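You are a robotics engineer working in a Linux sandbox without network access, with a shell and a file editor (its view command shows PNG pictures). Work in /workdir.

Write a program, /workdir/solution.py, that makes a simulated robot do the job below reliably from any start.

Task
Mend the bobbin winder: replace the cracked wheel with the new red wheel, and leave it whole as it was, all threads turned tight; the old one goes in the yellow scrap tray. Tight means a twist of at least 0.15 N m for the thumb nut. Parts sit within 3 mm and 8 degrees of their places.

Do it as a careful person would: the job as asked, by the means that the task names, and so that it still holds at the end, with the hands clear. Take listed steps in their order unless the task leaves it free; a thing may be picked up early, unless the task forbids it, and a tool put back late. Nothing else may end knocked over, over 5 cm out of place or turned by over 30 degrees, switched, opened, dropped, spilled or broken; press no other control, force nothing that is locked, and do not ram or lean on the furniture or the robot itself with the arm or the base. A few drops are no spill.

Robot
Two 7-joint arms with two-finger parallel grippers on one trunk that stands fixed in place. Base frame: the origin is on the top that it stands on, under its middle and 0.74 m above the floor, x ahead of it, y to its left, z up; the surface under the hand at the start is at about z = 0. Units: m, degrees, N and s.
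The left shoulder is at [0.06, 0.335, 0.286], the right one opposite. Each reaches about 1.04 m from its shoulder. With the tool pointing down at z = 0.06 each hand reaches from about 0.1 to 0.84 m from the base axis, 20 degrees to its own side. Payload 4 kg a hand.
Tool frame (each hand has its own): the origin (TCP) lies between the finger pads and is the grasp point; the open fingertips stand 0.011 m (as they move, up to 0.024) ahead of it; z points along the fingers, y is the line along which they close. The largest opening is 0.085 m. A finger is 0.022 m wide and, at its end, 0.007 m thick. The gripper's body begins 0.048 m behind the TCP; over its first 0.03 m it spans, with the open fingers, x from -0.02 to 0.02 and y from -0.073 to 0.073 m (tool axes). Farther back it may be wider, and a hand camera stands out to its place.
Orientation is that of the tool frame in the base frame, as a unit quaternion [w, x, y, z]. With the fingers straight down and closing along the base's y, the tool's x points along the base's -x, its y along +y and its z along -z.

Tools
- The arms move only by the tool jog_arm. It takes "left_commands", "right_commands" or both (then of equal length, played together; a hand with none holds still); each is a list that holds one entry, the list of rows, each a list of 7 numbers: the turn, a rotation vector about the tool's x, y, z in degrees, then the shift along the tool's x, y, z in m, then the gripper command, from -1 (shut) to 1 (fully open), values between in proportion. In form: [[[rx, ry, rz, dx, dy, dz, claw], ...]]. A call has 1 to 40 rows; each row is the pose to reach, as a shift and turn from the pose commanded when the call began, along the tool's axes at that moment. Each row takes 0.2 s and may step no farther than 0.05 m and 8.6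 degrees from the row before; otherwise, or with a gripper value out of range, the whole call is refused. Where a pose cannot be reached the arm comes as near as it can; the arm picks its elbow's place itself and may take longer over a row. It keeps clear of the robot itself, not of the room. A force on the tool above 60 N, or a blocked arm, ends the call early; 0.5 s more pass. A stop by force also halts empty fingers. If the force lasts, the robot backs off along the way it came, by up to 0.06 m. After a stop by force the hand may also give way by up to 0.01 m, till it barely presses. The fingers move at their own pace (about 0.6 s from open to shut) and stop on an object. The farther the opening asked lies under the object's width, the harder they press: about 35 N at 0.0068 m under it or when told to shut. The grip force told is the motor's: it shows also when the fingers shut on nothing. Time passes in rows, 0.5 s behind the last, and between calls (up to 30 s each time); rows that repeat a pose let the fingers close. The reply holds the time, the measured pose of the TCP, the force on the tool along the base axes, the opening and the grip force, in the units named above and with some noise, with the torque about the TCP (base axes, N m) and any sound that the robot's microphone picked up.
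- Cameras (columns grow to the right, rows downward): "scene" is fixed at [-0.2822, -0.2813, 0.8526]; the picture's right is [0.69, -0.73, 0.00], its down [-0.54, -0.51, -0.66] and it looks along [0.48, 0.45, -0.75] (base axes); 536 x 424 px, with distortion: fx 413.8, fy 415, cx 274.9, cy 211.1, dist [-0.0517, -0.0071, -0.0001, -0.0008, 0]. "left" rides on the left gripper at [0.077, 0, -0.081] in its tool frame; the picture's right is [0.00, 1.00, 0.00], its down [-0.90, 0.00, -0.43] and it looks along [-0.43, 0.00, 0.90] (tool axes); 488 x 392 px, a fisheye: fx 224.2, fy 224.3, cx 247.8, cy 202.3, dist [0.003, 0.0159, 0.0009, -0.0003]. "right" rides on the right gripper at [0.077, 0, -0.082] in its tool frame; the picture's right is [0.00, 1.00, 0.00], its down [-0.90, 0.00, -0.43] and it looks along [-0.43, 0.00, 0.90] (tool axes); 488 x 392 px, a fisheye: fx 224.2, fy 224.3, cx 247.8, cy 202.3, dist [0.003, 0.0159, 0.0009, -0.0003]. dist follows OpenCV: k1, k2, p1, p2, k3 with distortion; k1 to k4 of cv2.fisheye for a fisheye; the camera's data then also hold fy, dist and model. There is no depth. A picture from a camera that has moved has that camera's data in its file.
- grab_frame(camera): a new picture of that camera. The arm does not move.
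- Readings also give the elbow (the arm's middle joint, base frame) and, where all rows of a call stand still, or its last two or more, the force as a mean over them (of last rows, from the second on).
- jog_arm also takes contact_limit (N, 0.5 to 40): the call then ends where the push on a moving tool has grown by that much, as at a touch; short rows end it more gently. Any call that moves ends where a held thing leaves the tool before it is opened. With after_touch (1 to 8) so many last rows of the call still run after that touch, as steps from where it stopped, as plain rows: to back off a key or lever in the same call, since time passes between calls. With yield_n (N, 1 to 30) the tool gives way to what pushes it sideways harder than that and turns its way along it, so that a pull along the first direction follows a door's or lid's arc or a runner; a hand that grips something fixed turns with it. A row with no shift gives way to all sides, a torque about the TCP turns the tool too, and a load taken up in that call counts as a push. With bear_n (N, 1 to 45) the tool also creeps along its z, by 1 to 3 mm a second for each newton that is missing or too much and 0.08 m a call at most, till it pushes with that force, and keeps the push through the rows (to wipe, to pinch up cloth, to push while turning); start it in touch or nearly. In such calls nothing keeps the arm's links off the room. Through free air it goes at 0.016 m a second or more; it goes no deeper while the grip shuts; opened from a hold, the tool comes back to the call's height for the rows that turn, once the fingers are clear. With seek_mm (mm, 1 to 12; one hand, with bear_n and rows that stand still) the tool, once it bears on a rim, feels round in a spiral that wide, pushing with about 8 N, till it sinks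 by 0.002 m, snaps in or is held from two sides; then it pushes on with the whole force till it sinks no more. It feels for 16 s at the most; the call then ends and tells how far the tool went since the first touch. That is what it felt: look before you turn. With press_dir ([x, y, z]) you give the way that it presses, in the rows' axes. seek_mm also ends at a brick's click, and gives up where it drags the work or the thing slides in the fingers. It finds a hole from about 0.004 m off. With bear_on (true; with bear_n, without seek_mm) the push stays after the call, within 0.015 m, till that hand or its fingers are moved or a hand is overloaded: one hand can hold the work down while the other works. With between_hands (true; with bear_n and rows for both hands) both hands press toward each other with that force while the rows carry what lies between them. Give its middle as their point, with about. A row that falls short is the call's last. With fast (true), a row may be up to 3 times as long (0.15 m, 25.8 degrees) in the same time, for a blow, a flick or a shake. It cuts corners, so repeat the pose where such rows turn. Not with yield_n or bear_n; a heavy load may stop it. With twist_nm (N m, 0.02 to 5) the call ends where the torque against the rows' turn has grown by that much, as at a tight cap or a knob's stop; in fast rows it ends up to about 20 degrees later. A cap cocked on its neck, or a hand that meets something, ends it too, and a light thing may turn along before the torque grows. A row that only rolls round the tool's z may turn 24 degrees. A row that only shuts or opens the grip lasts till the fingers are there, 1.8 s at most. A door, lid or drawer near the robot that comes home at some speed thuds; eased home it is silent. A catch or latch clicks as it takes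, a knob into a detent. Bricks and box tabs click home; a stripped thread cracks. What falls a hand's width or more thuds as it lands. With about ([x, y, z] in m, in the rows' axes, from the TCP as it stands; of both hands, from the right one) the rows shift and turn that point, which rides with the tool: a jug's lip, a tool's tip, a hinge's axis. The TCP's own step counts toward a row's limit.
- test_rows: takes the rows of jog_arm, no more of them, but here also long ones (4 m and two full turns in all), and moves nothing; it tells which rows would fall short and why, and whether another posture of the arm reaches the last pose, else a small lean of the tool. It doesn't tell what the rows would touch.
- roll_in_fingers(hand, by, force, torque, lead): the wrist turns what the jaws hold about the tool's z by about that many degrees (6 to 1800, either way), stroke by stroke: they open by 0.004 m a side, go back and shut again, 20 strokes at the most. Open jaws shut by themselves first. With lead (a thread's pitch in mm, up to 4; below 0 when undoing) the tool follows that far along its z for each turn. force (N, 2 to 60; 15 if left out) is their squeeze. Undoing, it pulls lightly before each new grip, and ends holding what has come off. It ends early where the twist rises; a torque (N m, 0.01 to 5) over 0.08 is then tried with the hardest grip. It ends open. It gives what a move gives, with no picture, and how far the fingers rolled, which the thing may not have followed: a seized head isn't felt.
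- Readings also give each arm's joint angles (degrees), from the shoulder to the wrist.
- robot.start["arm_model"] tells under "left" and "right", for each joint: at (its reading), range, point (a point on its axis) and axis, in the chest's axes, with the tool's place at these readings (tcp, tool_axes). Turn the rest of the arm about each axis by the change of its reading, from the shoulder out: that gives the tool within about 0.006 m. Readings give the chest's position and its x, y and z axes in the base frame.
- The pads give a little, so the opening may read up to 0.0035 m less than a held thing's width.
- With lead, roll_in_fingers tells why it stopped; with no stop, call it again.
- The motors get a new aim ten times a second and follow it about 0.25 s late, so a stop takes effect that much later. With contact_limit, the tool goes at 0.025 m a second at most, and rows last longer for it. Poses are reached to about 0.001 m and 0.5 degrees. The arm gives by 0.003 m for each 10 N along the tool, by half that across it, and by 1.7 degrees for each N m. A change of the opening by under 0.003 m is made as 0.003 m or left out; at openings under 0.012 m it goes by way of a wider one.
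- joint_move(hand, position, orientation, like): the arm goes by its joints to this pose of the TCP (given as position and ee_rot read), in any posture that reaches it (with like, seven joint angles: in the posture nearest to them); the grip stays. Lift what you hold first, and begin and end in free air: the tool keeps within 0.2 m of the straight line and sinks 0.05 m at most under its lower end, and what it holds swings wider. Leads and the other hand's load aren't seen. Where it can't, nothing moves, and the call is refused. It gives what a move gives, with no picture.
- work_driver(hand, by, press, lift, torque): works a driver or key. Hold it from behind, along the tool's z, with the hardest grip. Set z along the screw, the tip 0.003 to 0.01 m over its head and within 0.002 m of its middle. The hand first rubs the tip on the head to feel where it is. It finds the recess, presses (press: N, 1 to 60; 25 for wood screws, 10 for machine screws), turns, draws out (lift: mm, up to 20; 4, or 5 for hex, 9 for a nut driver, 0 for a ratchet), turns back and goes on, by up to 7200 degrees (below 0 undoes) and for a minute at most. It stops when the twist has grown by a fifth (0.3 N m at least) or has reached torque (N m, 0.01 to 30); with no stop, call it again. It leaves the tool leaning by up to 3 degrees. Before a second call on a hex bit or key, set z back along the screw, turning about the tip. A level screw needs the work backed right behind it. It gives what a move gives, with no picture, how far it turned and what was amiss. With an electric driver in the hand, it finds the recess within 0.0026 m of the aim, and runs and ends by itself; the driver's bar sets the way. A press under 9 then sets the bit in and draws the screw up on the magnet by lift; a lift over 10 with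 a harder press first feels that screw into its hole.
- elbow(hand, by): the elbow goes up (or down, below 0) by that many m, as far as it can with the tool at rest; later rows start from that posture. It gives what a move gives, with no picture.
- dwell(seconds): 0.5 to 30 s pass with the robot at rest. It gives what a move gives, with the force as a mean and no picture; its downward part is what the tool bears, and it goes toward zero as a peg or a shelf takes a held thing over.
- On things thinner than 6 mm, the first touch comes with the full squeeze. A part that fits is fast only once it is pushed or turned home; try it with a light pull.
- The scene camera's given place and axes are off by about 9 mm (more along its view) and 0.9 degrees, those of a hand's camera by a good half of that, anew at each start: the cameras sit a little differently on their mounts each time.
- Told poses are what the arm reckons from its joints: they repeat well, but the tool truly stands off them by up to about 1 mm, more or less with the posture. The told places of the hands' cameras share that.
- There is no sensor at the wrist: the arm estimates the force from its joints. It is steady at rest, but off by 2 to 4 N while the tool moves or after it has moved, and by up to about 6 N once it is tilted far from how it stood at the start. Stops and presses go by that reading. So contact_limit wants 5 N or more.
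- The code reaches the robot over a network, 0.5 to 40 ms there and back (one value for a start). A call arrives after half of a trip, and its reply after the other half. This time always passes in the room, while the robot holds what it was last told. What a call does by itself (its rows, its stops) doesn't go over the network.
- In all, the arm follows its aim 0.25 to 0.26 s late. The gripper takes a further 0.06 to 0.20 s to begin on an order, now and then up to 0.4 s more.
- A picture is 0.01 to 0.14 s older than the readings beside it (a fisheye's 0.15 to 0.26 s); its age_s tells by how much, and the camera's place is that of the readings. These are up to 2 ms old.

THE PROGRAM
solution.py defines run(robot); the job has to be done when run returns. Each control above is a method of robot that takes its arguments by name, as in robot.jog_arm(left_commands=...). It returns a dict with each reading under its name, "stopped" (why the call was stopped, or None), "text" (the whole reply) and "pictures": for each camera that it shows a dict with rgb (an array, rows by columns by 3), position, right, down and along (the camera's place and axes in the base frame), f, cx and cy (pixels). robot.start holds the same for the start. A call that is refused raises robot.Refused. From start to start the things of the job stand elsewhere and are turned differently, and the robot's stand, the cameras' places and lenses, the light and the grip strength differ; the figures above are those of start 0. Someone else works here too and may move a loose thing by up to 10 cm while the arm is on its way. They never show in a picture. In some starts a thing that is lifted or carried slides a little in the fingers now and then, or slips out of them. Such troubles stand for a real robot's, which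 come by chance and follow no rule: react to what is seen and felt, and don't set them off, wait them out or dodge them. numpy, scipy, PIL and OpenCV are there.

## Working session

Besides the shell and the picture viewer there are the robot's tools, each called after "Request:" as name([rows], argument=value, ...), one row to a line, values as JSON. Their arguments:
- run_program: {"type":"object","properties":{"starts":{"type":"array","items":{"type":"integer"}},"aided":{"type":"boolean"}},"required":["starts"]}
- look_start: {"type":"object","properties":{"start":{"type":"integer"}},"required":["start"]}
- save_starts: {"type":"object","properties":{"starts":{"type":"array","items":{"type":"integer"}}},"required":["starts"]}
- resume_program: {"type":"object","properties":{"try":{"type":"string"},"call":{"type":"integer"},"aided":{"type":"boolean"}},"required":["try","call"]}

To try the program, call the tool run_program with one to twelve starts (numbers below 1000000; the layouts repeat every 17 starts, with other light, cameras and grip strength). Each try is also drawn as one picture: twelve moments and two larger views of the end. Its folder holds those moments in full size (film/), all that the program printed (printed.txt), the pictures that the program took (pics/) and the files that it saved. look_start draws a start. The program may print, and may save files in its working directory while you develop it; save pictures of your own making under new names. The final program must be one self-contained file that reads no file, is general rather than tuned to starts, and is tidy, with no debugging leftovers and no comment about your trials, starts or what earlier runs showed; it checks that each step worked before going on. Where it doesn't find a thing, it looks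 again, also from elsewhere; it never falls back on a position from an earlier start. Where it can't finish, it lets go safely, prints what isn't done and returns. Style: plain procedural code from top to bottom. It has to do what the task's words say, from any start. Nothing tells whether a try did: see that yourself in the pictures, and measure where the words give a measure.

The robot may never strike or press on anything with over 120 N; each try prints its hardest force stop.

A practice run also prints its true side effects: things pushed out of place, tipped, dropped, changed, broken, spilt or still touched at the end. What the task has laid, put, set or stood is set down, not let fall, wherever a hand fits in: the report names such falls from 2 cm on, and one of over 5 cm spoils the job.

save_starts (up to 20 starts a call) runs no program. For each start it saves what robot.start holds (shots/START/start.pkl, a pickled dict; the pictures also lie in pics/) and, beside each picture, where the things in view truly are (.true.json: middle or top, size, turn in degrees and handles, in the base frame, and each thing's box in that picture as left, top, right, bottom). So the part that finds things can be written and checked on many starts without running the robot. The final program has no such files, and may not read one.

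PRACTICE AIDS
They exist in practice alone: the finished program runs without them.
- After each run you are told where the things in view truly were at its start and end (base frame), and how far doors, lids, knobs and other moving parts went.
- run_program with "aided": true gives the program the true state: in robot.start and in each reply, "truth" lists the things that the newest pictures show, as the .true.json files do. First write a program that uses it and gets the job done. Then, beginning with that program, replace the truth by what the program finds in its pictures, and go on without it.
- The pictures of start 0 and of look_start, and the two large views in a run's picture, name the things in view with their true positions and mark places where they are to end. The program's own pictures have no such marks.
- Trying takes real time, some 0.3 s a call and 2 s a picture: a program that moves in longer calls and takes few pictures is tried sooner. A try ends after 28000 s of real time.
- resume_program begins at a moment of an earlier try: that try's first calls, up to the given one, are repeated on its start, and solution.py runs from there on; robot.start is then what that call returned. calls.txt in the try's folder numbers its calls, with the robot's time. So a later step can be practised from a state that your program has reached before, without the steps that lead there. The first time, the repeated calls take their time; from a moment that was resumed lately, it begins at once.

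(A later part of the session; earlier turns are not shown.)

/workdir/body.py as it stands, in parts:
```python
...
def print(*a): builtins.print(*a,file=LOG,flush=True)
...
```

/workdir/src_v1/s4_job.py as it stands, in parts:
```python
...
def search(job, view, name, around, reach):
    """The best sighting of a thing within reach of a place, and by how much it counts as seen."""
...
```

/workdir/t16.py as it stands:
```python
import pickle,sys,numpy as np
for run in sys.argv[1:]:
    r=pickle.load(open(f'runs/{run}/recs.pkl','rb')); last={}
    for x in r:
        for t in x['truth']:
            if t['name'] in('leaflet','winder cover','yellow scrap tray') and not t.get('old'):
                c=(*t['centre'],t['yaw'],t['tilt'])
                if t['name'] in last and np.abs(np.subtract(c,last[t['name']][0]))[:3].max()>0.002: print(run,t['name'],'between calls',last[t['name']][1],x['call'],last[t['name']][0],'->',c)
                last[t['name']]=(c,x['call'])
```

Request:
run_program(starts=[79,84,86,87,88,89,90,92,95,97,98,100], aided=true)

```text
start 79: the program ran to its end; ended at 898 s after 436 calls; force stops 0; side effects: none; picture: runs/019_start79/film.png
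truly, at the start (base frame, m): drive wheel middle [0.21, -0.231, 0.034], turned -45.0 degrees; red wheel middle [0.172, -0.412, 0.006], turned 58.0 degrees; winder cover middle [0.23, -0.252, 0.039], turned -45.0 degrees; crank wheel middle [0.21, -0.231, 0.06], turned -45.0 degrees; orange bobbin middle [0.261, -0.282, 0.05], turned -45.0 degrees; thumb nut middle [0.167, -0.188, 0.05], turned -45.0 degrees; thumb nut middle [0.294, -0.315, 0.05], turned -45.0 degrees; cracked wheel middle [0.242, -0.263, 0.02], turned -45.0 degrees; winder scrap top [0.421, -0.499, 0.004], turned -45.0 degrees; yellow scrap tray middle [0.421, -0.499, 0.013], turned -45.0 degrees; leaflet middle [0.328, -0.098, 0.133], turned -36.0 degrees
truly, at the end (base frame, m): drive wheel middle [0.21, -0.231, 0.034], turned -45.0 degrees; red wheel middle [0.242, -0.263, 0.02], turned 119.0 degrees; winder cover middle [0.231, -0.252, 0.038], turned -45.0 degrees; crank wheel middle [0.21, -0.232, 0.06], turned -44.0 degrees; orange bobbin middle [0.26, -0.282, 0.05], turned -31.0 degrees; thumb nut middle [0.167, -0.188, 0.05], turned 133.0 degrees; thumb nut middle [0.294, -0.315, 0.05], turned 157.0 degrees; cracked wheel middle [0.419, -0.496, 0.01], turned -60.0 degrees; winder scrap top [0.421, -0.499, 0.004], turned -45.0 degrees; leaflet middle [0.328, -0.098, 0.133], turned -36.0 degrees; yellow scrap tray middle [0.421, -0.499, 0.013], turned -45.0 degrees
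The winder is mended and the cracked wheel is in the tray.

start 84: the program ran to its end; ended at 976 s after 462 calls; force stops 0; side effects: none; picture: runs/019_start84/film.png
truly, at the start (base frame, m): drive wheel middle [0.21, -0.231, 0.034], turned -45.0 degrees; winding spindle middle [0.261, -0.282, 0.035], turned -45.0 degrees; red wheel middle [0.065, -0.193, 0.006], turned 80.0 degrees; winder cover middle [0.23, -0.252, 0.039], turned -45.0 degrees; crank wheel middle [0.21, -0.231, 0.06], turned -45.0 degrees; orange bobbin middle [0.261, -0.282, 0.05], turned -45.0 degrees; thumb nut middle [0.167, -0.188, 0.05], turned -45.0 degrees; thumb nut middle [0.294, -0.315, 0.05], turned -45.0 degrees; cracked wheel middle [0.242, -0.263, 0.02], turned -45.0 degrees; winder scrap top [0.311, -0.409, 0.004], turned -171.0 degrees; leaflet middle [0.349, -0.142, 0.133], turned -45.0 degrees; yellow scrap tray middle [0.311, -0.409, 0.013], turned -171.0 degrees
truly, at the end (base frame, m): drive wheel middle [0.21, -0.231, 0.034], turned -45.0 degrees; winding spindle middle [0.261, -0.282, 0.036], turned -44.0 degrees; red wheel middle [0.242, -0.263, 0.02], turned -173.0 degrees; winder cover middle [0.232, -0.252, 0.038], turned -45.0 degrees; crank wheel middle [0.21, -0.231, 0.06], turned -100.0 degrees; orange bobbin middle [0.261, -0.282, 0.05], turned -44.0 degrees; thumb nut middle [0.167, -0.188, 0.05], turned 25.0 degrees; thumb nut middle [0.294, -0.315, 0.05], turned 73.0 degrees; cracked wheel middle [0.312, -0.407, 0.01], turned -76.0 degrees; winder scrap top [0.311, -0.409, 0.004], turned -171.0 degrees; leaflet middle [0.349, -0.142, 0.133], turned -45.0 degrees; yellow scrap tray middle [0.311, -0.409, 0.013],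 turned -171.0 degrees
The winder is mended and the cracked wheel is in the tray.

start 86: the program ran to its end; ended at 883 s after 437 calls; force stops 0; side effects: none; picture: runs/019_start86/film.png
truly, at the start (base frame, m): drive wheel middle [0.21, -0.231, 0.034], turned -45.0 degrees; red wheel middle [0.001, -0.168, 0.006], turned -28.0 degrees; winder cover middle [0.23, -0.252, 0.039], turned -45.0 degrees; crank wheel middle [0.21, -0.231, 0.06], turned -45.0 degrees; orange bobbin middle [0.261, -0.282, 0.05], turned -45.0 degrees; thumb nut middle [0.167, -0.188, 0.05], turned -45.0 degrees; thumb nut middle [0.294, -0.315, 0.05], turned -45.0 degrees; cracked wheel middle [0.242, -0.263, 0.02], turned -45.0 degrees; winder scrap top [0.421, -0.499, 0.004], turned -45.0 degrees; leaflet middle [0.413, -0.079, 0.133], turned -33.0 degrees; yellow scrap tray middle [0.421, -0.499, 0.013], turned -45.0 degrees
truly, at the end (base frame, m): drive wheel middle [0.21, -0.231, 0.034], turned -48.0 degrees; red wheel middle [0.242, -0.263, 0.02], turned -28.0 degrees; winder cover middle [0.23, -0.252, 0.038], turned -45.0 degrees; crank wheel middle [0.21, -0.231, 0.06], turned -45.0 degrees; orange bobbin middle [0.26, -0.283, 0.05], turned -45.0 degrees; thumb nut middle [0.167, -0.188, 0.05], turned 133.0 degrees; thumb nut middle [0.294, -0.315, 0.05], turned 11.0 degrees; cracked wheel middle [0.418, -0.495, 0.01], turned -30.0 degrees; winder scrap top [0.421, -0.499, 0.004], turned -45.0 degrees; leaflet middle [0.413, -0.079, 0.133], turned -33.0 degrees; yellow scrap tray middle [0.421, -0.499, 0.013], turned -45.0 degrees
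The winder is mended and the cracked wheel is in the tray.

start 87: the program ran to its end; ended at 885 s after 406 calls; force stops 0; side effects: none; picture: runs/019_start87/film.png
truly, at the start (base frame, m): drive wheel middle [0.21, -0.231, 0.034], turned -45.0 degrees; red wheel middle [0.073, -0.126, 0.006], turned 15.0 degrees; winder cover middle [0.23, -0.252, 0.039], turned -45.0 degrees; crank wheel middle [0.21, -0.231, 0.06], turned -45.0 degrees; orange bobbin middle [0.261, -0.282, 0.05], turned -45.0 degrees; thumb nut middle [0.167, -0.188, 0.05], turned -45.0 degrees; thumb nut middle [0.294, -0.315, 0.05], turned -45.0 degrees; cracked wheel middle [0.242, -0.263, 0.02], turned -45.0 degrees; winder scrap top [0.367, -0.378, 0.004], turned 32.0 degrees; leaflet middle [0.371, -0.116, 0.133], turned -45.0 degrees; yellow scrap tray middle [0.367, -0.378, 0.013], turned 32.0 degrees
truly, at the end (base frame, m): drive wheel middle [0.21, -0.231, 0.034], turned -45.0 degrees; red wheel middle [0.242, -0.263, 0.02], turned 104.0 degrees; winder cover middle [0.23, -0.252, 0.038], turned -45.0 degrees; crank wheel middle [0.21, -0.232, 0.06], turned -43.0 degrees; orange bobbin middle [0.261, -0.283, 0.05], turned -45.0 degrees; thumb nut middle [0.167, -0.188, 0.05], turned 132.0 degrees; thumb nut middle [0.294, -0.315, 0.05], turned 25.0 degrees; cracked wheel middle [0.366, -0.376, 0.01], turned -59.0 degrees; winder scrap top [0.367, -0.379, 0.004], turned 32.0 degrees; leaflet middle [0.371, -0.116, 0.133], turned -45.0 degrees; yellow scrap tray middle [0.367, -0.379, 0.013], turned 32.0 degrees
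The winder is mended and the cracked wheel is in the tray.

start 88: the program ran to its end; ended at 1008 s after 509 calls; force stops 0; side effects: none; picture: runs/019_start88/film.png
truly, at the start (base frame, m): drive wheel middle [0.185, 0.188, 0.034], turned -90.0 degrees; winding spindle middle [0.185, 0.116, 0.035], turned -90.0 degrees; red wheel middle [0.003, 0.21, 0.006], turned 159.0 degrees; winder cover middle [0.185, 0.159, 0.039], turned -90.0 degrees; crank wheel middle [0.185, 0.188, 0.06], turned -90.0 degrees; orange bobbin middle [0.185, 0.116, 0.05], turned -90.0 degrees; thumb nut middle [0.185, 0.249, 0.05], turned -90.0 degrees; thumb nut middle [0.185, 0.069, 0.05], turned -90.0 degrees; cracked wheel middle [0.185, 0.143, 0.02], turned -90.0 degrees; winder scrap top [0.145, -0.15, 0.004], turned -90.0 degrees; leaflet middle [0.478, 0.202, 0.133], turned -80.0 degrees
truly, at the end (base frame, m): drive wheel middle [0.185, 0.188, 0.034], turned -89.0 degrees; winding spindle middle [0.185, 0.116, 0.035], turned -90.0 degrees; red wheel middle [0.185, 0.143, 0.02], turned 128.0 degrees; winder cover middle [0.185, 0.159, 0.038], turned -90.0 degrees; crank wheel middle [0.185, 0.188, 0.06], turned -91.0 degrees; orange bobbin middle [0.185, 0.116, 0.05], turned -90.0 degrees; thumb nut middle [0.185, 0.249, 0.05], turned -39.0 degrees; thumb nut middle [0.185, 0.069, 0.05], turned 88.0 degrees; cracked wheel middle [0.147, -0.152, 0.01], turned -135.0 degrees; winder scrap top [0.145, -0.15, 0.004], turned -90.0 degrees; leaflet middle [0.478, 0.202, 0.133], turned -80.0 degrees
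The winder is mended and the cracked wheel is in the tray.

start 89: the program ran to its end; ended at 850 s after 390 calls; force stops 0; side effects: none; picture: runs/019_start89/film.png
truly, at the start (base frame, m): drive wheel middle [0.21, -0.231, 0.034], turned -45.0 degrees; red wheel middle [0.302, -0.199, 0.006], turned -90.0 degrees; winder cover middle [0.231, -0.252, 0.039], turned -45.0 degrees; crank wheel middle [0.21, -0.231, 0.06], turned -45.0 degrees; orange bobbin middle [0.261, -0.282, 0.05], turned -45.0 degrees; thumb nut middle [0.167, -0.188, 0.05], turned -45.0 degrees; thumb nut middle [0.294, -0.315, 0.05], turned -45.0 degrees; cracked wheel middle [0.242, -0.263, 0.02], turned -45.0 degrees; winder scrap top [0.205, -0.373, 0.004], turned -128.0 degrees; leaflet middle [0.456, -0.109, 0.133], turned -46.0 degrees; yellow scrap tray middle [0.205, -0.373, 0.013], turned -128.0 degrees
truly, at the end (base frame, m): drive wheel middle [0.21, -0.231, 0.034], turned -45.0 degrees; winding spindle middle [0.261, -0.282, 0.035], turned -39.0 degrees; red wheel middle [0.242, -0.263, 0.02], turned -45.0 degrees; winder cover middle [0.231, -0.252, 0.038], turned -45.0 degrees; crank wheel middle [0.21, -0.231, 0.06], turned -45.0 degrees; orange bobbin middle [0.26, -0.282, 0.05], turned -30.0 degrees; thumb nut middle [0.167, -0.188, 0.05], turned 32.0 degrees; thumb nut middle [0.294, -0.315, 0.05], turned 25.0 degrees; cracked wheel middle [0.198, -0.366, 0.01], turned -45.0 degrees; winder scrap top [0.205, -0.374, 0.004], turned -129.0 degrees; leaflet middle [0.456, -0.109, 0.133], turned -46.0 degrees
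The winder is mended and the cracked wheel is in the tray.

start 90: the program ran to its end; ended at 877 s after 414 calls; force stops 0; side effects: none; picture: runs/019_start90/film.png
truly, at the start (base frame, m): drive wheel middle [0.21, -0.231, 0.034], turned -45.0 degrees; red wheel middle [0.061, -0.168, 0.006], turned 33.0 degrees; winder cover middle [0.231, -0.252, 0.039], turned -45.0 degrees; crank wheel middle [0.21, -0.231, 0.06], turned -45.0 degrees; orange bobbin middle [0.261, -0.282, 0.05], turned -45.0 degrees; thumb nut middle [0.167, -0.188, 0.05], turned -45.0 degrees; thumb nut middle [0.294, -0.315, 0.05], turned -45.0 degrees; cracked wheel middle [0.242, -0.263, 0.02], turned -45.0 degrees; winder scrap top [0.386, -0.348, 0.004], turned 81.0 degrees; leaflet middle [0.414, -0.051, 0.133], turned -41.0 degrees; yellow scrap tray middle [0.386, -0.348, 0.013], turned 81.0 degrees
truly, at the end (base frame, m): drive wheel middle [0.21, -0.231, 0.034], turned -42.0 degrees; winding spindle middle [0.26, -0.282, 0.035], turned -40.0 degrees; red wheel middle [0.242, -0.263, 0.02], turned 34.0 degrees; winder cover middle [0.229, -0.252, 0.038], turned -45.0 degrees; crank wheel middle [0.21, -0.231, 0.06], turned -44.0 degrees; orange bobbin middle [0.261, -0.282, 0.05], turned -45.0 degrees; thumb nut middle [0.167, -0.188, 0.05], turned 44.0 degrees; thumb nut middle [0.294, -0.315, 0.05], turned 130.0 degrees; cracked wheel middle [0.386, -0.333, 0.01], turned -61.0 degrees; winder scrap top [0.386, -0.348, 0.004], turned 81.0 degrees; leaflet middle [0.414, -0.051, 0.133], turned -41.0 degrees
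The winder is mended and the cracked wheel is in the tray.

start 92: the program ran to its end; ended at 951 s after 480 calls; force stops 0; side effects: none; picture: runs/019_start92/film.png
truly, at the start (base frame, m): drive wheel middle [0.21, -0.231, 0.034], turned -45.0 degrees; red wheel middle [0.089, -0.113, 0.006], turned -41.0 degrees; winder cover middle [0.23, -0.252, 0.039], turned -45.0 degrees; crank wheel middle [0.21, -0.231, 0.06], turned -45.0 degrees; orange bobbin middle [0.261, -0.282, 0.05], turned -45.0 degrees; thumb nut middle [0.167, -0.188, 0.05], turned -45.0 degrees; thumb nut middle [0.294, -0.315, 0.05], turned -45.0 degrees; cracked wheel middle [0.242, -0.263, 0.02], turned -45.0 degrees; winder scrap top [0.421, -0.499, 0.004], turned -45.0 degrees; yellow scrap tray middle [0.421, -0.499, 0.013], turned -45.0 degrees; leaflet middle [0.365, 0.015, 0.133], turned -62.0 degrees
truly, at the end (base frame, m): drive wheel middle [0.21, -0.231, 0.034], turned -44.0 degrees; winding spindle middle [0.261, -0.282, 0.035], turned -45.0 degrees; red wheel middle [0.242, -0.263, 0.02], turned 34.0 degrees; winder cover middle [0.23, -0.252, 0.038], turned -45.0 degrees; crank wheel middle [0.21, -0.231, 0.06], turned -45.0 degrees; orange bobbin middle [0.261, -0.283, 0.05], turned -45.0 degrees; thumb nut middle [0.167, -0.188, 0.05], turned 101.0 degrees; thumb nut middle [0.294, -0.315, 0.05], turned 18.0 degrees; cracked wheel middle [0.418, -0.496, 0.01], turned 15.0 degrees; winder scrap top [0.421, -0.499, 0.004], turned -45.0 degrees; leaflet middle [0.365, 0.015, 0.133], turned -62.0 degrees; yellow scrap tray middle [0.421, -0.499, 0.013], turned -45.0 degrees
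The winder is mended and the cracked wheel is in the tray.

start 95: the program ran to its end; ended at 810 s after 391 calls; force stops 0; side effects: none; picture: runs/019_start95/film.png
truly, at the start (base frame, m): drive wheel middle [0.185, 0.088, 0.034], turned -90.0 degrees; winding spindle middle [0.185, 0.016, 0.035], turned -90.0 degrees; red wheel middle [0.029, 0.205, 0.006], turned -111.0 degrees; winder cover middle [0.185, 0.059, 0.039], turned -90.0 degrees; crank wheel middle [0.185, 0.088, 0.06], turned -90.0 degrees; orange bobbin middle [0.185, 0.016, 0.05], turned -90.0 degrees; thumb nut middle [0.185, 0.149, 0.05], turned -90.0 degrees; thumb nut middle [0.185, -0.031, 0.05], turned -90.0 degrees; cracked wheel middle [0.185, 0.043, 0.02], turned -90.0 degrees; winder scrap top [0.233, -0.113, 0.004], turned 50.0 degrees; leaflet middle [0.477, -0.052, 0.133], turned -97.0 degrees; yellow scrap tray middle [0.233, -0.113, 0.013], turned 50.0 degrees
truly, at the end (base frame, m): drive wheel middle [0.185, 0.088, 0.034], turned -90.0 degrees; winding spindle middle [0.185, 0.016, 0.035], turned -88.0 degrees; red wheel middle [0.185, 0.042, 0.02], turned -157.0 degrees; winder cover middle [0.185, 0.059, 0.038], turned -90.0 degrees; crank wheel middle [0.185, 0.088, 0.06], turned -91.0 degrees; orange bobbin middle [0.184, 0.017, 0.05], turned -90.0 degrees; thumb nut middle [0.185, 0.149, 0.05], turned 6.0 degrees; thumb nut middle [0.185, -0.031, 0.05], turned 65.0 degrees; cracked wheel middle [0.239, -0.119, 0.01], turned -75.0 degrees; winder scrap top [0.233, -0.113, 0.004], turned 50.0 degrees; leaflet middle [0.477, -0.052, 0.133], turned -97.0 degrees; yellow scrap tray middle [0.233, -0.113, 0.013], turned 50.0 degrees
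The winder is mended and the cracked wheel is in the tray.

start 97: the program ran to its end; ended at 900 s after 407 calls; force stops 0; side effects: none; picture: runs/019_start97/film.png
truly, at the start (base frame, m): drive wheel middle [0.21, -0.231, 0.034], turned -45.0 degrees; red wheel middle [0.047, -0.17, 0.006], turned 28.0 degrees; winder cover middle [0.23, -0.252, 0.039], turned -45.0 degrees; crank wheel middle [0.21, -0.231, 0.06], turned -45.0 degrees; orange bobbin middle [0.261, -0.282, 0.05], turned -45.0 degrees; thumb nut middle [0.167, -0.188, 0.05], turned -45.0 degrees; thumb nut middle [0.294, -0.315, 0.05], turned -45.0 degrees; cracked wheel middle [0.242, -0.263, 0.02], turned -45.0 degrees; winder scrap top [0.421, -0.499, 0.004], turned -45.0 degrees; yellow scrap tray middle [0.421, -0.499, 0.013], turned -45.0 degrees; leaflet middle [0.386, -0.111, 0.133], turned -38.0 degrees
truly, at the end (base frame, m): drive wheel middle [0.21, -0.231, 0.034], turned -44.0 degrees; winding spindle middle [0.26, -0.282, 0.035], turned -42.0 degrees; red wheel middle [0.242, -0.263, 0.02], turned 149.0 degrees; winder cover middle [0.23, -0.251, 0.038], turned -45.0 degrees; crank wheel middle [0.21, -0.231, 0.06], turned -45.0 degrees; orange bobbin middle [0.26, -0.282, 0.05], turned -45.0 degrees; thumb nut middle [0.167, -0.188, 0.05], turned 8.0 degrees; thumb nut middle [0.294, -0.315, 0.05], turned 18.0 degrees; cracked wheel middle [0.42, -0.496, 0.01], turned -87.0 degrees; winder scrap top [0.421, -0.499, 0.004], turned -45.0 degrees; leaflet middle [0.386, -0.111, 0.133], turned -38.0 degrees; yellow scrap tray middle [0.421, -0.499, 0.013], turned -45.0 degrees
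The winder is mended and the cracked wheel is in the tray.

start 98: the program ran to its end; ended at 897 s after 410 calls; force stops 0; side effects: none; picture: runs/019_start98/film.png
truly, at the start (base frame, m): drive wheel middle [0.21, -0.231, 0.034], turned -45.0 degrees; winding spindle middle [0.261, -0.282, 0.035], turned -45.0 degrees; red wheel middle [0.157, -0.094, 0.006], turned 34.0 degrees; winder cover middle [0.23, -0.252, 0.039], turned -45.0 degrees; crank wheel middle [0.21, -0.231, 0.06], turned -45.0 degrees; orange bobbin middle [0.261, -0.282, 0.05], turned -45.0 degrees; thumb nut middle [0.167, -0.188, 0.05], turned -45.0 degrees; thumb nut middle [0.294, -0.315, 0.05], turned -45.0 degrees; cracked wheel middle [0.242, -0.263, 0.02], turned -45.0 degrees; winder scrap top [0.421, -0.499, 0.004], turned -45.0 degrees; leaflet middle [0.493, -0.141, 0.133], turned -60.0 degrees; yellow scrap tray middle [0.421, -0.499, 0.013], turned -45.0 degrees
truly, at the end (base frame, m): drive wheel middle [0.21, -0.231, 0.034], turned -46.0 degrees; winding spindle middle [0.261, -0.282, 0.035], turned -50.0 degrees; red wheel middle [0.242, -0.263, 0.02], turned 109.0 degrees; winder cover middle [0.23, -0.252, 0.038], turned -45.0 degrees; crank wheel middle [0.21, -0.231, 0.06], turned -46.0 degrees; orange bobbin middle [0.261, -0.283, 0.05], turned -45.0 degrees; thumb nut middle [0.167, -0.188, 0.05], turned 15.0 degrees; thumb nut middle [0.294, -0.315, 0.05], turned 113.0 degrees; cracked wheel middle [0.424, -0.496, 0.01], turned 0.0 degrees; winder scrap top [0.421, -0.499, 0.004], turned -45.0 degrees; leaflet middle [0.493, -0.141, 0.133], turned -60.0 degrees; yellow scrap tray middle [0.421, -0.499, 0.013], turned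 -45.0 degrees
The winder is mended and the cracked wheel is in the tray.

start 100: the program ran to its end; ended at 799 s after 380 calls; force stops 0; side effects: none; picture: runs/019_start100/film.png
truly, at the start (base frame, m): drive wheel middle [0.21, -0.231, 0.034], turned -45.0 degrees; red wheel middle [0.08, -0.096, 0.006], turned -12.0 degrees; winder cover middle [0.23, -0.252, 0.039], turned -45.0 degrees; crank wheel middle [0.21, -0.231, 0.06], turned -45.0 degrees; orange bobbin middle [0.261, -0.282, 0.05], turned -45.0 degrees; thumb nut middle [0.167, -0.188, 0.05], turned -45.0 degrees; thumb nut middle [0.294, -0.315, 0.05], turned -45.0 degrees; cracked wheel middle [0.242, -0.263, 0.02], turned -45.0 degrees; winder scrap top [0.284, -0.416, 0.004], turned -63.0 degrees; leaflet middle [0.451, -0.039, 0.133], turned -34.0 degrees; yellow scrap tray middle [0.284, -0.416, 0.013], turned -63.0 degrees
truly, at the end (base frame, m): drive wheel middle [0.21, -0.231, 0.034], turned -44.0 degrees; winding spindle middle [0.261, -0.282, 0.035], turned -45.0 degrees; red wheel middle [0.242, -0.263, 0.02], turned 34.0 degrees; winder cover middle [0.23, -0.252, 0.038], turned -45.0 degrees; crank wheel middle [0.21, -0.231, 0.06], turned -45.0 degrees; orange bobbin middle [0.261, -0.282, 0.05], turned -45.0 degrees; thumb nut middle [0.167, -0.188, 0.05], turned 13.0 degrees; thumb nut middle [0.294, -0.315, 0.05], turned 98.0 degrees; cracked wheel middle [0.286, -0.415, 0.01], turned -114.0 degrees; winder scrap top [0.284, -0.416, 0.004], turned -63.0 degrees; leaflet middle [0.451, -0.039, 0.133], turned -34.0 degrees; yellow scrap tray middle [0.284, -0.416, 0.013], turned -63.0 degrees
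The winder is mended and the cracked wheel is in the tray.
```

```bash
cd /workdir; for d in runs/019_*; do echo "== $d"; grep -a '!!\|leant\|REFUSED\|Traceback' $d/log.txt | cut -c1-170; done; python3 t16.py $(ls runs | grep ^019) | grep -v 'winder cover' | cut -c1-200
```

```text
== runs/019_start100
== runs/019_start79
== runs/019_start84
 352.5 !! Setback the cover slipped out of the fingers in follow
== runs/019_start86
 193.7 !! Setback the first nut slipped out of the fingers in follow
 826.8 !! Setback the crank is not where it was in find
== runs/019_start87
== runs/019_start88
 453.4 !! Setback the cover does not sit right in put_on
 720.5 !! Setback the second nut slipped out of the fingers in follow
== runs/019_start89
== runs/019_start90
 323.9 !! Setback the second nut slipped out of the fingers in travel
== runs/019_start92
  71.4 !! Setback the crank slipped out of the fingers in follow
 248.0 !! Setback the first nut slipped out of the fingers in follow
== runs/019_start95
== runs/019_start97
== runs/019_start98
```

```bash
cd /workdir; grep -a -h 'twist_reaches' runs/019_*/log.txt | cut -c1-150 | head -24; grep -a -h ' rol ' runs/019_start84/log.txt | cut -c1-420; cat runs/019_start84/printed.txt; ls runs/019_start84
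```

```text
 552.0 twist_reaches True {'first nut': np.float64(-95.85359279070144)} TRUE [0.167, -0.188] z[0.043, 0.057] yaw 14.0 tilt 0 d=[0.0, 0.3] 
 560.6 twist_reaches False {'first nut': np.float64(-95.85359279070144)} TRUE [0.167, -0.188] z[0.043, 0.057] yaw 13.0 tilt 0 d=[0.0, 0.3] 
 574.3 twist_reaches True {'first nut': np.float64(-95.85359279070144)} TRUE [0.167, -0.188] z[0.043, 0.057] yaw 13.0 tilt 0 d=[0.0, 0.3] 
 695.5 twist_reaches False {'first nut': 0, 'second nut': np.float64(206.67888853625672)} TRUE [0.294, -0.315] z[0.043, 0.058] yaw -86.0 tilt 0 d=[0.3
 726.4 twist_reaches True {'first nut': 0, 'second nut': np.float64(-108.03605828925208)} TRUE [0.294, -0.315] z[0.043, 0.057] yaw 98.0 tilt 0 d=[0.3,
 739.5 twist_reaches True {'first nut': 0, 'second nut': np.float64(-108.03605828925208)} TRUE [0.294, -0.315] z[0.043, 0.057] yaw 98.0 tilt 0 d=[0.3,
 752.3 twist_reaches True {'first nut': 0, 'second nut': np.float64(-108.03605828925208)} TRUE [0.294, -0.315] z[0.043, 0.057] yaw 98.0 tilt 0 d=[0.3,
 645.6 twist_reaches True {'first nut': np.float64(-249.65135108224234)} TRUE [0.167, -0.188] z[0.043, 0.057] yaw 134.0 tilt 0 d=[1.1, 0.6] 
 654.2 twist_reaches False {'first nut': np.float64(-249.65135108224234)} TRUE [0.167, -0.188] z[0.043, 0.057] yaw 133.0 tilt 0 d=[1.1, 0.6] 
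 669.2 twist_reaches True {'first nut': np.float64(-249.65135108224234)} TRUE [0.167, -0.188] z[0.043, 0.057] yaw 133.0 tilt 0 d=[1.1, 0.6] 
 815.7 twist_reaches True {'first nut': 0, 'second nut': np.float64(-56.56139544730877)} TRUE [0.294, -0.315] z[0.043, 0.057] yaw 158.0 tilt 0 d=[1.1,
 833.1 twist_reaches False {'first nut': 0, 'second nut': np.float64(-56.56139544730877)} TRUE [0.294, -0.315] z[0.043, 0.057] yaw 157.0 tilt 0 d=[1.1
 846.6 twist_reaches True {'first nut': 0, 'second nut': np.float64(-56.56139544730877)} TRUE [0.294, -0.315] z[0.043, 0.057] yaw 157.0 tilt 0 d=[1.1,
 674.3 twist_reaches False {'first nut': np.float64(229.26904939935218)} TRUE [0.167, -0.188] z[0.043, 0.058] yaw -146.0 tilt 0 d=[-1.0, -0.8] 
 699.4 twist_reaches True {'first nut': np.float64(61.14905814557483)} TRUE [0.167, -0.188] z[0.043, 0.057] yaw 25.0 tilt 0 d=[-1.0, -0.8] 
 713.4 twist_reaches True {'first nut': np.float64(61.14905814557483)} TRUE [0.167, -0.188] z[0.043, 0.057] yaw 16.0 tilt 0 d=[-1.0, -0.8] 
 726.5 twist_reaches True {'first nut': np.float64(61.14905814557483)} TRUE [0.167, -0.188] z[0.043, 0.057] yaw 25.0 tilt 0 d=[-1.0, -0.8] 
 868.6 twist_reaches False {'first nut': 0, 'second nut': np.float64(124.57064035084468)} TRUE [0.294, -0.315] z[0.043, 0.058] yaw 173.0 tilt 0 d=[1.1
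 888.1 twist_reaches True {'first nut': 0, 'second nut': np.float64(20.936526218466184)} TRUE [0.294, -0.315] z[0.043, 0.057] yaw 73.0 tilt 0 d=[1.1, 
 901.0 twist_reaches True {'first nut': 0, 'second nut': np.float64(20.936526218466184)} TRUE [0.294, -0.315] z[0.043, 0.057] yaw 73.0 tilt 0 d=[1.1, 
 913.5 twist_reaches True {'first nut': 0, 'second nut': np.float64(20.936526218466184)} TRUE [0.294, -0.315] z[0.043, 0.057] yaw 73.0 tilt 0 d=[1.1, 
 620.6 twist_reaches True {'first nut': np.float64(-25.74065702355489)} TRUE [0.167, -0.188] z[0.043, 0.057] yaw 133.0 tilt 0 d=[-1.1, 0.2] 
 633.4 twist_reaches True {'first nut': np.float64(-25.74065702355489)} TRUE [0.167, -0.188] z[0.043, 0.057] yaw 133.0 tilt 0 d=[-1.1, 0.2] 
 646.0 twist_reaches True {'first nut': np.float64(-25.74065702355489)} TRUE [0.167, -0.188] z[0.043, 0.057] yaw 133.0 tilt 0 d=[-1.1, 0.2] 
 674.3   #334 l rol 0 {'by': 60, 'force': 25, 'torque': 0.18, 'lead': 1.0} [0.1659, -0.1882, 0.0696, -40.9, 0.3] w 0.038 0.0 F [0.3, 0.3, 1.4] el [0.12, 0.04, 0.59]  fingers rolled: 60.0 | strokes: 1
 699.4   #341 l rol 0 {'by': 60, 'force': 25, 'torque': 0.18, 'lead': 1.0} [0.1651, -0.1882, 0.07, -1.3, -0.0] w 0.0388 0.1 F [1.6, 0.5, 0.4] el [0.11, 0.04, 0.59] STOP the twist at the wrist rose to the torque asked for fingers rolled: 11.0 | strokes: 2
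 713.4   #344 l rol 0 {'by': 60, 'force': 25, 'torque': 0.32, 'lead': 1.0} [0.1661, -0.1884, 0.0695, 1.8, 0.0] w 0.0391 0.1 F [1.9, 0.3, 1.1] el [0.11, 0.04, 0.59] STOP the twist at the wrist rose to the torque asked for fingers rolled: 1.0 | strokes: 2
 726.5   #347 l rol 0 {'by': 60, 'force': 25, 'torque': 0.19, 'lead': 1.0} [0.1664, -0.1885, 0.0697, 16.7, 0.0] w 0.0384 0.1 F [0.6, 1.3, 1.4] el [0.09, 0.04, 0.59] STOP the twist at the wrist rose to the torque asked for fingers rolled: 0.0 | strokes: 2
 868.6   #401 l rol 0 {'by': 60, 'force': 25, 'torque': 0.18, 'lead': 1.0} [0.2939, -0.3153, 0.0695, 267.6, 0.2] w 0.0384 0.1 F [2.1, 0.4, 2.1] el [0.18, -0.03, 0.46]  fingers rolled: 60.0 | strokes: 1
 888.1   #406 l rol 0 {'by': 60, 'force': 25, 'torque': 0.18, 'lead': 1.0} [0.2945, -0.3159, 0.07, -33.2, 0.1] w 0.038 0.1 F [1.2, 1.4, 1.2] el [0.17, -0.04, 0.46] STOP the twist at the wrist rose to the torque asked for fingers rolled: 1.0 | strokes: 2
 901.0   #409 l rol 0 {'by': 60, 'force': 25, 'torque': 0.32, 'lead': 1.0} [0.2928, -0.3149, 0.0696, -34.2, -0.0] w 0.0384 0.0 F [0.9, 1.1, 1.2] el [0.17, -0.04, 0.46] STOP the twist at the wrist rose to the torque asked for fingers rolled: 1.0 | strokes: 2
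 913.5   #412 l rol 0 {'by': 60, 'force': 25, 'torque': 0.19, 'lead': 1.0} [0.2947, -0.3161, 0.07, -32.9, -0.1] w 0.038 0.1 F [1.4, 0.5, 0.9] el [0.17, -0.04, 0.46] STOP the twist at the wrist rose to the torque asked for fingers rolled: 0.0 | strokes: 2
The winder is mended and the cracked wheel is in the tray.
bare.npy
calls.txt
film
film.png
log.txt
pics
printed.txt
recs.pkl
solution.py
```

```bash
cd /workdir; cat lg.sh; W=260 ./lg.sh 019_start84 660 730; echo; W=230 ./lg.sh 019_start88 405 520
```

```text
#!/bin/bash
# lg.sh run [from to] : summary, or all lines in a time span
if [ -z "$2" ]; then grep -av '^ *[0-9.]* *#\|  pic \|find_route' runs/$1/log.txt; else awk -v a=$2 -v b=$3 '$1>=a && $1<=b' runs/$1/log.txt; fi | sed -E 's/np\.float64\(([^)]*)\)/\1/g; s/(left|right) joints allow a turn about the tool.s z of: /J/; s/; the commanded pose[^J]*//; s/stopped in row/row/; s/the force on the tool changed by as much as was asked/touch/; s/\((left|right) hand\)//' | cut -c1-${W:-230}
 661.7   #331 l jog 12  [0.1666, -0.1886, 0.0708, 56.6, -0.2] w 0.0361 0.1 F [1.3, 1.0, 0.1] el [0.01, 0.02, 0.56]  J[350.0, -30.0]
 665.5   #332 l jog 12 {'twist_nm': 0.2} [0.1666, -0.1877, 0.0705, -69.6, -0.1] w 0.0251 41.7 F [2.5, 2.0, 1.4] el [0.16, 0.05, 0.58] STOP row 12 : the torque grew by the amount askedJ[230.0, -190.0]
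 668.0   #333 l jog 8  [0.1656, -0.1889, 0.069, 19.3, 0.1] w 0.0361 0.1 F [1.4, 0.7, 2.2] el [0.07, 0.03, 0.58]  J[320.0, -110.0]
 674.3   #334 l rol 0 {'by': 60, 'force': 25, 'torque': 0.18, 'lead': 1.0} [0.1659, -0.1882, 0.0696, -40.9, 0.3] w 0.038 0.0 F [0.3, 0.3, 1.4] el [0.12, 0.04, 0.59]  fingers rolled: 60.0 | strokes: 1
 674.3   pic 335 left
 674.3 twist_reaches False {'first nut': 229.26904939935218} TRUE [0.167, -0.188] z[0.043, 0.058] yaw -146.0 tilt 0 d=[-1.0, -0.8] 
 676.7   #336 l jog 9  [0.1657, -0.1894, 0.0698, 56.8, 0.2] w 0.035 0.0 F [1.2, 0.9, 1.5] el [0.05, 0.02, 0.58]  J[350.0, -70.0]
 680.1   #337 l jog 12 {'twist_nm': 0.2} [0.1667, -0.1871, 0.0696, 266.1, -0.4] w 0.0255 41.5 F [1.9, 4.4, 0.6] el [0.2, 0.06, 0.57]  J[210.0, -220.0]
 683.4   #338 l jog 12  [0.1661, -0.1885, 0.07, 56.5, -0.1] w 0.0365 0.0 F [-0.2, 1.4, 0.2] el [0.04, 0.02, 0.57]  J[350.0, -70.0]
 685.3   #339 l jog 12 {'twist_nm': 0.2} [0.1663, -0.189, 0.07, 38.8, 0.3] w 0.0255 42.0 F [1.2, 1.6, 0.9] el [0.07, 0.03, 0.58] STOP row 4 : the torque grew by the amount askedJ[340.0, -90.0]
 687.0   #340 l jog 4  [0.1654, -0.1892, 0.0696, 18.9, -0.1] w 0.0365 0.1 F [2.8, 0.6, 0.8] el [0.09, 0.04, 0.58]  J[320.0, -110.0]
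 699.4   #341 l rol 0 {'by': 60, 'force': 25, 'torque': 0.18, 'lead': 1.0} [0.1651, -0.1882, 0.07, -1.3, -0.0] w 0.0388 0.1 F [1.6, 0.5, 0.4] el [0.11, 0.04, 0.59] STOP the twist at the wrist rose to the torque asked for fingers rolled: 11.0 | strokes: 2
 699.4   pic 342 left
 699.4 twist_reaches True {'first nut': 61.14905814557483} TRUE [0.167, -0.188] z[0.043, 0.057] yaw 25.0 tilt 0 d=[-1.0, -0.8] 
 700.9   #343 l jog 4  [0.1658, -0.1895, 0.0693, 18.9, -0.1] w 0.0357 0.1 F [1.5, -0.4, 1.1] el [0.09, 0.04, 0.58]  J[320.0, -110.0]
 713.4   #344 l rol 0 {'by': 60, 'force': 25, 'torque': 0.32, 'lead': 1.0} [0.1661, -0.1884, 0.0695, 1.8, 0.0] w 0.0391 0.1 F [1.9, 0.3, 1.1] el [0.11, 0.04, 0.59] STOP the twist at the wrist rose to the torque asked for fingers rolled: 1.0 | strokes: 2
 713.4   pic 345 left
 713.4 twist_reaches True {'first nut': 61.14905814557483} TRUE [0.167, -0.188] z[0.043, 0.057] yaw 16.0 tilt 0 d=[-1.0, -0.8] 
 714.7   #346 l jog 4  [0.1652, -0.189, 0.0698, 19.1, -0.1] w 0.0361 0.0 F [1.2, 1.3, 1.3] el [0.09, 0.04, 0.58]  J[320.0, -110.0]
 726.5   #347 l rol 0 {'by': 60, 'force': 25, 'torque': 0.19, 'lead': 1.0} [0.1664, -0.1885, 0.0697, 16.7, 0.0] w 0.0384 0.1 F [0.6, 1.3, 1.4] el [0.09, 0.04, 0.59] STOP the twist at the wrist rose to the torque asked for fingers rolled: 0.0 | strokes: 2
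 726.5   pic 348 left
 726.5 twist_reaches True {'first nut': 61.14905814557483} TRUE [0.167, -0.188] z[0.043, 0.057] yaw 25.0 tilt 0 d=[-1.0, -0.8] 
 728.0   #349 l jog 5  [0.1666, -0.1885, 0.1202, 16.7, 0.0] w 0.0384 0.0 F [1.2, 0.5, 0.9] el [0.09, 0.06, 0.61]  J[310.0, -110.0]
 728.0 ===== put_back ('second nut',) real 1011

 406.1   #208 r jog 5  [0.1854, 0.1437, 0.0903, 90.2, -0.2] w 0.0476 0.1 F [-1.8, 1.3, -0.9] el [0.14, -0.08, 0.61]  J[220.0, -210.0]
 406.1   pic 209 right
 406.1 sight ('red wheel', [0.1848, 0.143, 0.014, -30.0], 0.57, 'moved', array([-0.4,  0.1]), 'TRUE [0.185, 0.143] z[0.014, 0.026] yaw 128.0 tilt 0 d=[-0.2, 0.0]') 
 406.1 ===== put_back ('cover',) real 550
 408.1   #211 r jog 6  [0.2905, 0.1593, 0.0884, 90.2, -0.3] w 0.0596 0.1 F [-1.3, 0.5, 0.2] el [0.2, -0.07, 0.59]  J[240.0, -190.0]
 408.1 approach right [0.2905, 0.1593, 0.0249, 90.3, 0.0] 
 408.1   pic 212 right
 408.1 search_table ('cover', 0, [0.2903, 0.1587, 0.0, -89.9], 0.46, 'TRUE [0.29, 0.159] z[0.0, 0.009] yaw -90.0 tilt 0 d=[0.3, -0.3]') 
 409.3   #213 r jog 3  [0.2898, 0.1586, 0.0501, 90.2, 0.2] w 0.06 0.1 F [-0.2, 0.9, 0.7] el [0.21, -0.06, 0.57]  J[240.0, -190.0]
 411.2   #214 r jog 7 {'contact_limit': 8} [0.2905, 0.1585, 0.0248, 90.2, 0.2] w 0.0596 0.0 F [-1.7, 0.8, 1.4] el [0.22, -0.05, 0.56]  J[240.0, -190.0]
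 412.9   #215 r jog 1  [0.2905, 0.1586, 0.0247, 90.2, 0.2] w 0.0439 24.9 F [0.0, 0.4, 1.1] el [0.22, -0.05, 0.56]  J[240.0, -190.0]
 412.9 hold cover [ 0.  -0.  24.7] pitch 0.0 -> 0 
 414.2   #216 r jog 4  [0.2908, 0.1592, 0.0601, 90.2, 0.2] w 0.0439 26.0 F [0.4, 0.6, -1.2] el [0.21, -0.06, 0.58]  J[240.0, -190.0]
 414.2 find_route [[0.229, 0.165, 0.104, 90.2, 0.1], [0.185, 0.159, 0.095, 90.2, 0.0]] 
 415.9   #218 r jog 5  [0.2282, 0.1648, 0.1033, 90.2, -0.1] w 0.0439 25.8 F [0.9, 0.8, -3.0] el [0.16, -0.08, 0.6]  J[230.0, -200.0]
 417.2   #219 r jog 4  [0.1844, 0.1587, 0.0945, 90.2, -0.1] w 0.0439 25.5 F [0.3, -0.1, 0.3] el [0.14, -0.07, 0.61]  J[220.0, -210.0]
 417.2 approach right [0.1851, 0.1589, 0.0587, -269.8, 0.0] 
 417.2   pic 220 right
 417.2 check_hold cover [ 0.  -0.  24.7] 180 -> [ 2.5  0.4 24.7] 179.7 TRUE [0.184, 0.159] z[0.066, 0.078] yaw -90.0 tilt 1 d=[0.9, 2.2]
 418.2   #221 r jog 2  [0.1853, 0.1567, 0.0881, 90.5, 0.1] w 0.0439 26.2 F [0.0, 0.7, -1.6] el [0.15, -0.07, 0.61]  J[220.0, -210.0]
 420.8   #222 r jog 16 {'contact_limit': 6} [0.1846, 0.157, 0.0716, 90.5, 0.2] w 0.0439 25.9 F [-0.5, 1.4, 1.8] el [0.15, -0.07, 0.6] STOP row 10 : touchJ[210.0, -210.0]
 431.6   #223 r jog 2 {'bear_n': 7, 'seek_mm': 3} [0.1858, 0.159, 0.0614, 90.5, -0.5] w 0.0439 25.3 F [-0.8, 1.6, 2.1] el [0.15, -0.06, 0.59] STOP row 2 : it sank and bears again, or is held from two sidesJ[210.0, -210.0] | the ri
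 433.0   #224 r jog 5 {'contact_limit': 6} [0.1858, 0.1592, 0.0614, 90.5, -0.3] w 0.0439 26.2 F [-0.4, 2.6, 1.2] el [0.15, -0.06, 0.59] STOP row 4 : touchJ[210.0, -210.0]
 450.1   #225 r jog 2 {'bear_n': 7, 'seek_mm': 3} [0.1844, 0.1573, 0.0608, 90.3, -0.3] w 0.0439 25.4 F [2.0, 1.1, 3.3] el [0.15, -0.06, 0.59]  J[210.0, -210.0] | the right tool went since the first touch: [-0.0013, -0.0019, -0.000
 450.1 push_home short 2.1 side [-0.3  0.9] 
 451.9   #226 r jog 1  [0.1843, 0.1571, 0.0606, 90.3, -0.2] w 0.0584 0.0 F [-0.9, 2.1, -0.6] el [0.15, -0.06, 0.59]  J[210.0, -210.0]
 453.4   #227 r jog 5  [0.182, 0.1563, 0.1065, 91.3, -0.2] w 0.0584 0.1 F [-0.8, 1.1, -0.8] el [0.15, -0.08, 0.62]  J[220.0, -210.0]
 453.4   pic 228 right
 453.4 sight ('cover', [0.1844, 0.1577, 0.034, -89.8], 0.46, 'moved', array([-0.8, -1.3]), 'TRUE [0.184, 0.158] z[0.034, 0.043] yaw -90.0 tilt 0 d=[0.4, -0.3]') 
 453.4 !! Setback the cover does not sit right in put_on
 454.4   #229 r jog 2  [0.1818, 0.1573, 0.1197, 91.3, -0.2] w 0.0584 0.0 F [-1.1, 1.5, -1.4] el [0.14, -0.09, 0.62]  J[220.0, -210.0]
 456.7   #231 r jog 6  [0.2651, 0.079, 0.1595, 90.2, 0.2] w 0.0851 0.0 F [-0.4, 1.7, -0.4] el [0.17, -0.16, 0.65]  J[240.0, -200.0]
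 456.7 approach right [0.2651, 0.079, 0.16, 90.0, 0.0] 
 456.7   pic 232 right
 458.8   #234 r jog 7  [0.1046, 0.1592, 0.1601, 60.2, 0.1] w 0.0851 0.0 F [-0.5, 0.3, -0.6] el [0.09, -0.1, 0.64]  J[180.0, -250.0]
 458.8 approach right [0.1051, 0.159, 0.16, 60.0, 0.0] 
 458.8   pic 235 right
 461.3   #237 r jog 9  [0.1858, 0.0385, 0.1604, 120.3, 0.1] w 0.0851 0.1 F [-1.6, 1.3, -0.5] el [0.15, -0.2, 0.68]  J[270.0, -200.0]
 461.3 approach right [0.1851, 0.039, 0.16, 120.0, 0.0] 
 461.3   pic 238 right
 461.3 search_table ('cover', 0, [0.1631, 0.0353, 0.0, 84.1], -0.23, 'TRUE [0.184, 0.158] z[0.034, 0.043] yaw -90.0 tilt 0 d=[-20.9, -122.7]') cpu 1.8
 461.3 search_heaps ('cover', [0.1846, 0.1565, 0.0334, -89.7], 0.34, '4, 0.043] yaw -90.0 tilt 0 d=[0.6, -1.5]') cpu 24.1
 461.3 search_all ('cover', 0, [0.1846, 0.1565, 0.0334, -89.7], 0.34, 'TRUE [0.184, 0.158] z[0.034, 0.043] yaw -90.0 tilt 0 d=[0.6, -1.5]') cpu 25.9
 488.5   #240 r jog 6  [0.1848, 0.1571, 0.121, 90.2, -0.2] w 0.0605 0.1 F [-0.8, 0.1, -0.4] el [0.14, -0.09, 0.62]  J[220.0, -210.0]
 488.5 approach right [0.1846, 0.1565, 0.0583, 90.3, 0.0] 
 489.6   #241 r jog 3  [0.1845, 0.1569, 0.0835, 90.2, -0.2] w 0.0605 0.1 F [0.8, 1.1, 0.3] el [0.15, -0.07, 0.61]  J[220.0, -210.0]
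 491.7   #242 r jog 8 {'contact_limit': 8} [0.1843, 0.1568, 0.0579, 90.2, 0.2] w 0.0605 0.1 F [0.0, 0.4, 1.4] el [0.15, -0.06, 0.59]  J[210.0, -210.0]
 493.4   #243 r jog 1  [0.1844, 0.157, 0.0584, 90.2, 0.2] w 0.0439 25.5 F [0.3, 0.4, 0.3] el [0.15, -0.06, 0.59]  J[210.0, -210.0]
 493.4 hold cover [-0.6  0.  25. ] pitch 0.0 -> 0 askew
 495.9   #244 r jog 10 {'contact_limit': 16} [0.1843, 0.1571, 0.0847, 90.2, 0.2] w 0.0439 25.5 F [-0.1, 1.5, -3.2] el [0.15, -0.07, 0.61]  J[220.0, -210.0]
 497.2   #245 r jog 4  [0.184, 0.1566, 0.1193, 90.2, 0.2] w 0.0439 25.5 F [-0.5, 0.7, -2.2] el [0.14, -0.09, 0.62]  J[220.0, -210.0]
 497.2 find_route [[0.255, 0.159, 0.141, 90.2, 0.2], [0.29, 0.16, 0.086, 90.2, 0.0]] 
 499.3   #247 r jog 5  [0.2549, 0.1584, 0.141, 90.2, 0.4] w 0.0439 25.8 F [0.2, 2.0, -1.0] el [0.18, -0.1, 0.62]  J[230.0, -200.0]
 500.7   #248 r jog 4  [0.2905, 0.1596, 0.0858, 90.2, 0.1] w 0.0439 26.3 F [0.1, 0.3, -0.2] el [0.2, -0.07, 0.59]  J[240.0, -190.0]
 500.7 approach right [0.2901, 0.1596, 0.025, 90.2, 0.0] 
 508.0   #249 r jog 35 {'contact_limit': 6} [0.2901, 0.1606, 0.0244, 90.2, 0.2] w 0.0439 25.8 F [-1.3, -0.4, 2.1] el [0.22, -0.05, 0.56] STOP row 34 : touchJ[240.0, -190.0]
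 508.9   #250 r jog 1  [0.29, 0.1604, 0.0243, 90.2, 0.2] w 0.0584 0.0 F [-0.5, 0.6, 0.7] el [0.22, -0.05, 0.56]  J[240.0, -190.0]
 510.4   #251 r jog 5  [0.2904, 0.1593, 0.0753, 90.2, -0.1] w 0.0584 0.1 F [-0.9, 1.0, -0.6] el [0.21, -0.07, 0.58]  J[240.0, -190.0]
 512.7   #253 r jog 5  [0.3305, 0.1195, 0.1604, 90.2, -0.1] w 0.0851 0.1 F [-0.7, 1.7, -0.1] el [0.21, -0.13, 0.62]  J[250.0, -190.0]
 512.7 approach right [0.3302, 0.1201, 0.16, 90.0, 0.0] 
 512.7   pic 254 right
 514.6   #256 r jog 6  [0.1702, 0.1198, 0.1602, 60.3, -0.0] w 0.0851 0.1 F [0.0, 1.5, 0.2] el [0.12, -0.13, 0.65]  J[190.0, -250.0]
 514.6 approach right [0.1702, 0.1201, 0.16, 60.0, 0.0] 
 514.6   pic 257 right
 516.3   #259 r jog 5  [0.2506, 0.0397, 0.1597, 30.0, 0.1] w 0.0851 0.1 F [-0.8, 0.5, -0.4] el [0.13, -0.17, 0.67]  J[190.0, -270.0]
 516.3 approach right [0.2502, 0.0401, 0.16, 30.0, 0.0] 
 516.3   pic 260 right
 516.3 search_table ('cover', 0, [0.2891, 0.161, 0.0, -89.6], 0.45, 'TRUE [0.29, 0.161] z[0.0, 0.009] yaw -90.0 tilt 0 d=[-0.9, 0.0]') cpu 1.3
 516.3 search_heaps ('cover', [0.2743, 0.1569, 0.0, -67.4], -0.13, ' 0.009] yaw -90.0 tilt 0 d=[-15.7, -4.1]') 
 516.3 search_all ('cover', 0, [0.2891, 0.161, 0.0, -89.6], 0.45, 'TRUE [0.29, 0.161] z[0.0, 0.009] yaw -90.0 tilt 0 d=[-0.9, 0.0]') cpu 1.9
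```

```bash
cd /workdir; W=200 ./lg.sh 019_start84 | grep -a -A9 "===== .*crank'"; for d in runs/01[3-9]_*; do python3 - "$d" <<'EOF'
import sys,re
d=sys.argv[1]
try: L=[l for l in open(d+'/log.txt',errors='ignore') if "sight ('crank'" in l]
except: L=[]
if L:
    m=re.search(r'yaw (\S+) tilt',L[-1]); print(d[5:],m and m.group(1),end='; ')
EOF
done
```

```text
  56.6 ===== take_off ('crank',) real 91
  62.3 approach left [0.2098, -0.2314, 0.0693, -134.2, 0.0] 
  66.5 hold crank [-0.6 -0.  25. ] pitch 0.0 -> 0 
  69.1   test: left hand would fall short: row 2, 3 (row 2: the arm would meet the robot's body; short by 0.005 m and 0.0 degrees; no clear posture reaches the last pose from here; it d
  69.1   test: left hand would fall short: row 2, 3 (row 2: the arm would meet the robot's body; short by 0.005 m and 0.0 degrees; no clear posture reaches the last pose from here; it d
  69.1   test: left hand would fall short: row 6, 7 (row 6: the arm would meet the robot's body; short by 0.006 m and 173.0 degrees; another posture of the arm reaches the last pose)
  69.1   test: left hand would fall short: row 5, 6 (row 5: the arm would meet the other arm; short by 0.017 m and 176.0 degrees; another posture of the arm reaches the last pose)
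  82.2 approach left [0.1109, 0.0788, 0.025, 45.9, 0.0] cpu 1.8
  87.9 ===== take_off ('first nut',) real 144
  96.4 approach left [0.166, -0.1888, 0.0697, 285.8, 0.0] 
--
 915.0 ===== put_back ('crank',) real 1271
 924.5 approach left [0.1106, 0.0778, 0.0253, 285.9, 0.0] 
 924.5 search_table ('crank', 0, [0.1108, 0.0798, 0.0, 132.6], 0.44, 'TRUE [0.11, 0.078] z[0.0, 0.032] yaw 136.0 tilt 0 d=[0.8, 1.8]') 
 928.5 hold crank [-0.2  0.  25.2] pitch 0.0 -> 0 
 944.0 approach left [0.2099, -0.2312, 0.0692, 49.1, 0.0] 
 944.0 check_hold crank [-0.2  0.  25.2] -153.3 -> [-0.   0.5 25.2] -154.0 TRUE [0.211, -0.23] z[0.066, 0.098] yaw -101.0 tilt 0 d=[-0.5, -1.5]
 947.5 push_home short -0.3 side [-0.3 -1.1] 
 950.0 sight ('crank', [0.2098, -0.2312, 0.044, -104.0], 0.56, 'moved', array([0.1, 0.1]), 'TRUE [0.21, -0.231] z[0.044, 0.076] yaw -100.0 tilt 0 d=[-0.2, -0.2]') 
 950.0 ===== put_back ('bobbin',) real 1319
 955.3 approach left [0.1857, -0.3567, 0.0267, -44.0, 0.0] 
013_start18 -45.0; 013_start19 -46.0; 013_start20 -91.0; 013_start21 -43.0; 013_start23 -41.0; 013_start24 -47.0; 013_start27 -87.0; 013_start29 -45.0; 013_start30 -47.0; 013_start31 -86.0; 013_start32 -47.0; 019_start100 -45.0; 019_start79 -44.0; 019_start84 -100.0; 019_start86 -45.0; 019_start87 -43.0; 019_start88 -91.0; 019_start89 -45.0; 019_start90 -44.0; 019_start92 -45.0; 019_start95 -91.0; 019_start97 -45.0; 019_start98 -46.0; 
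```

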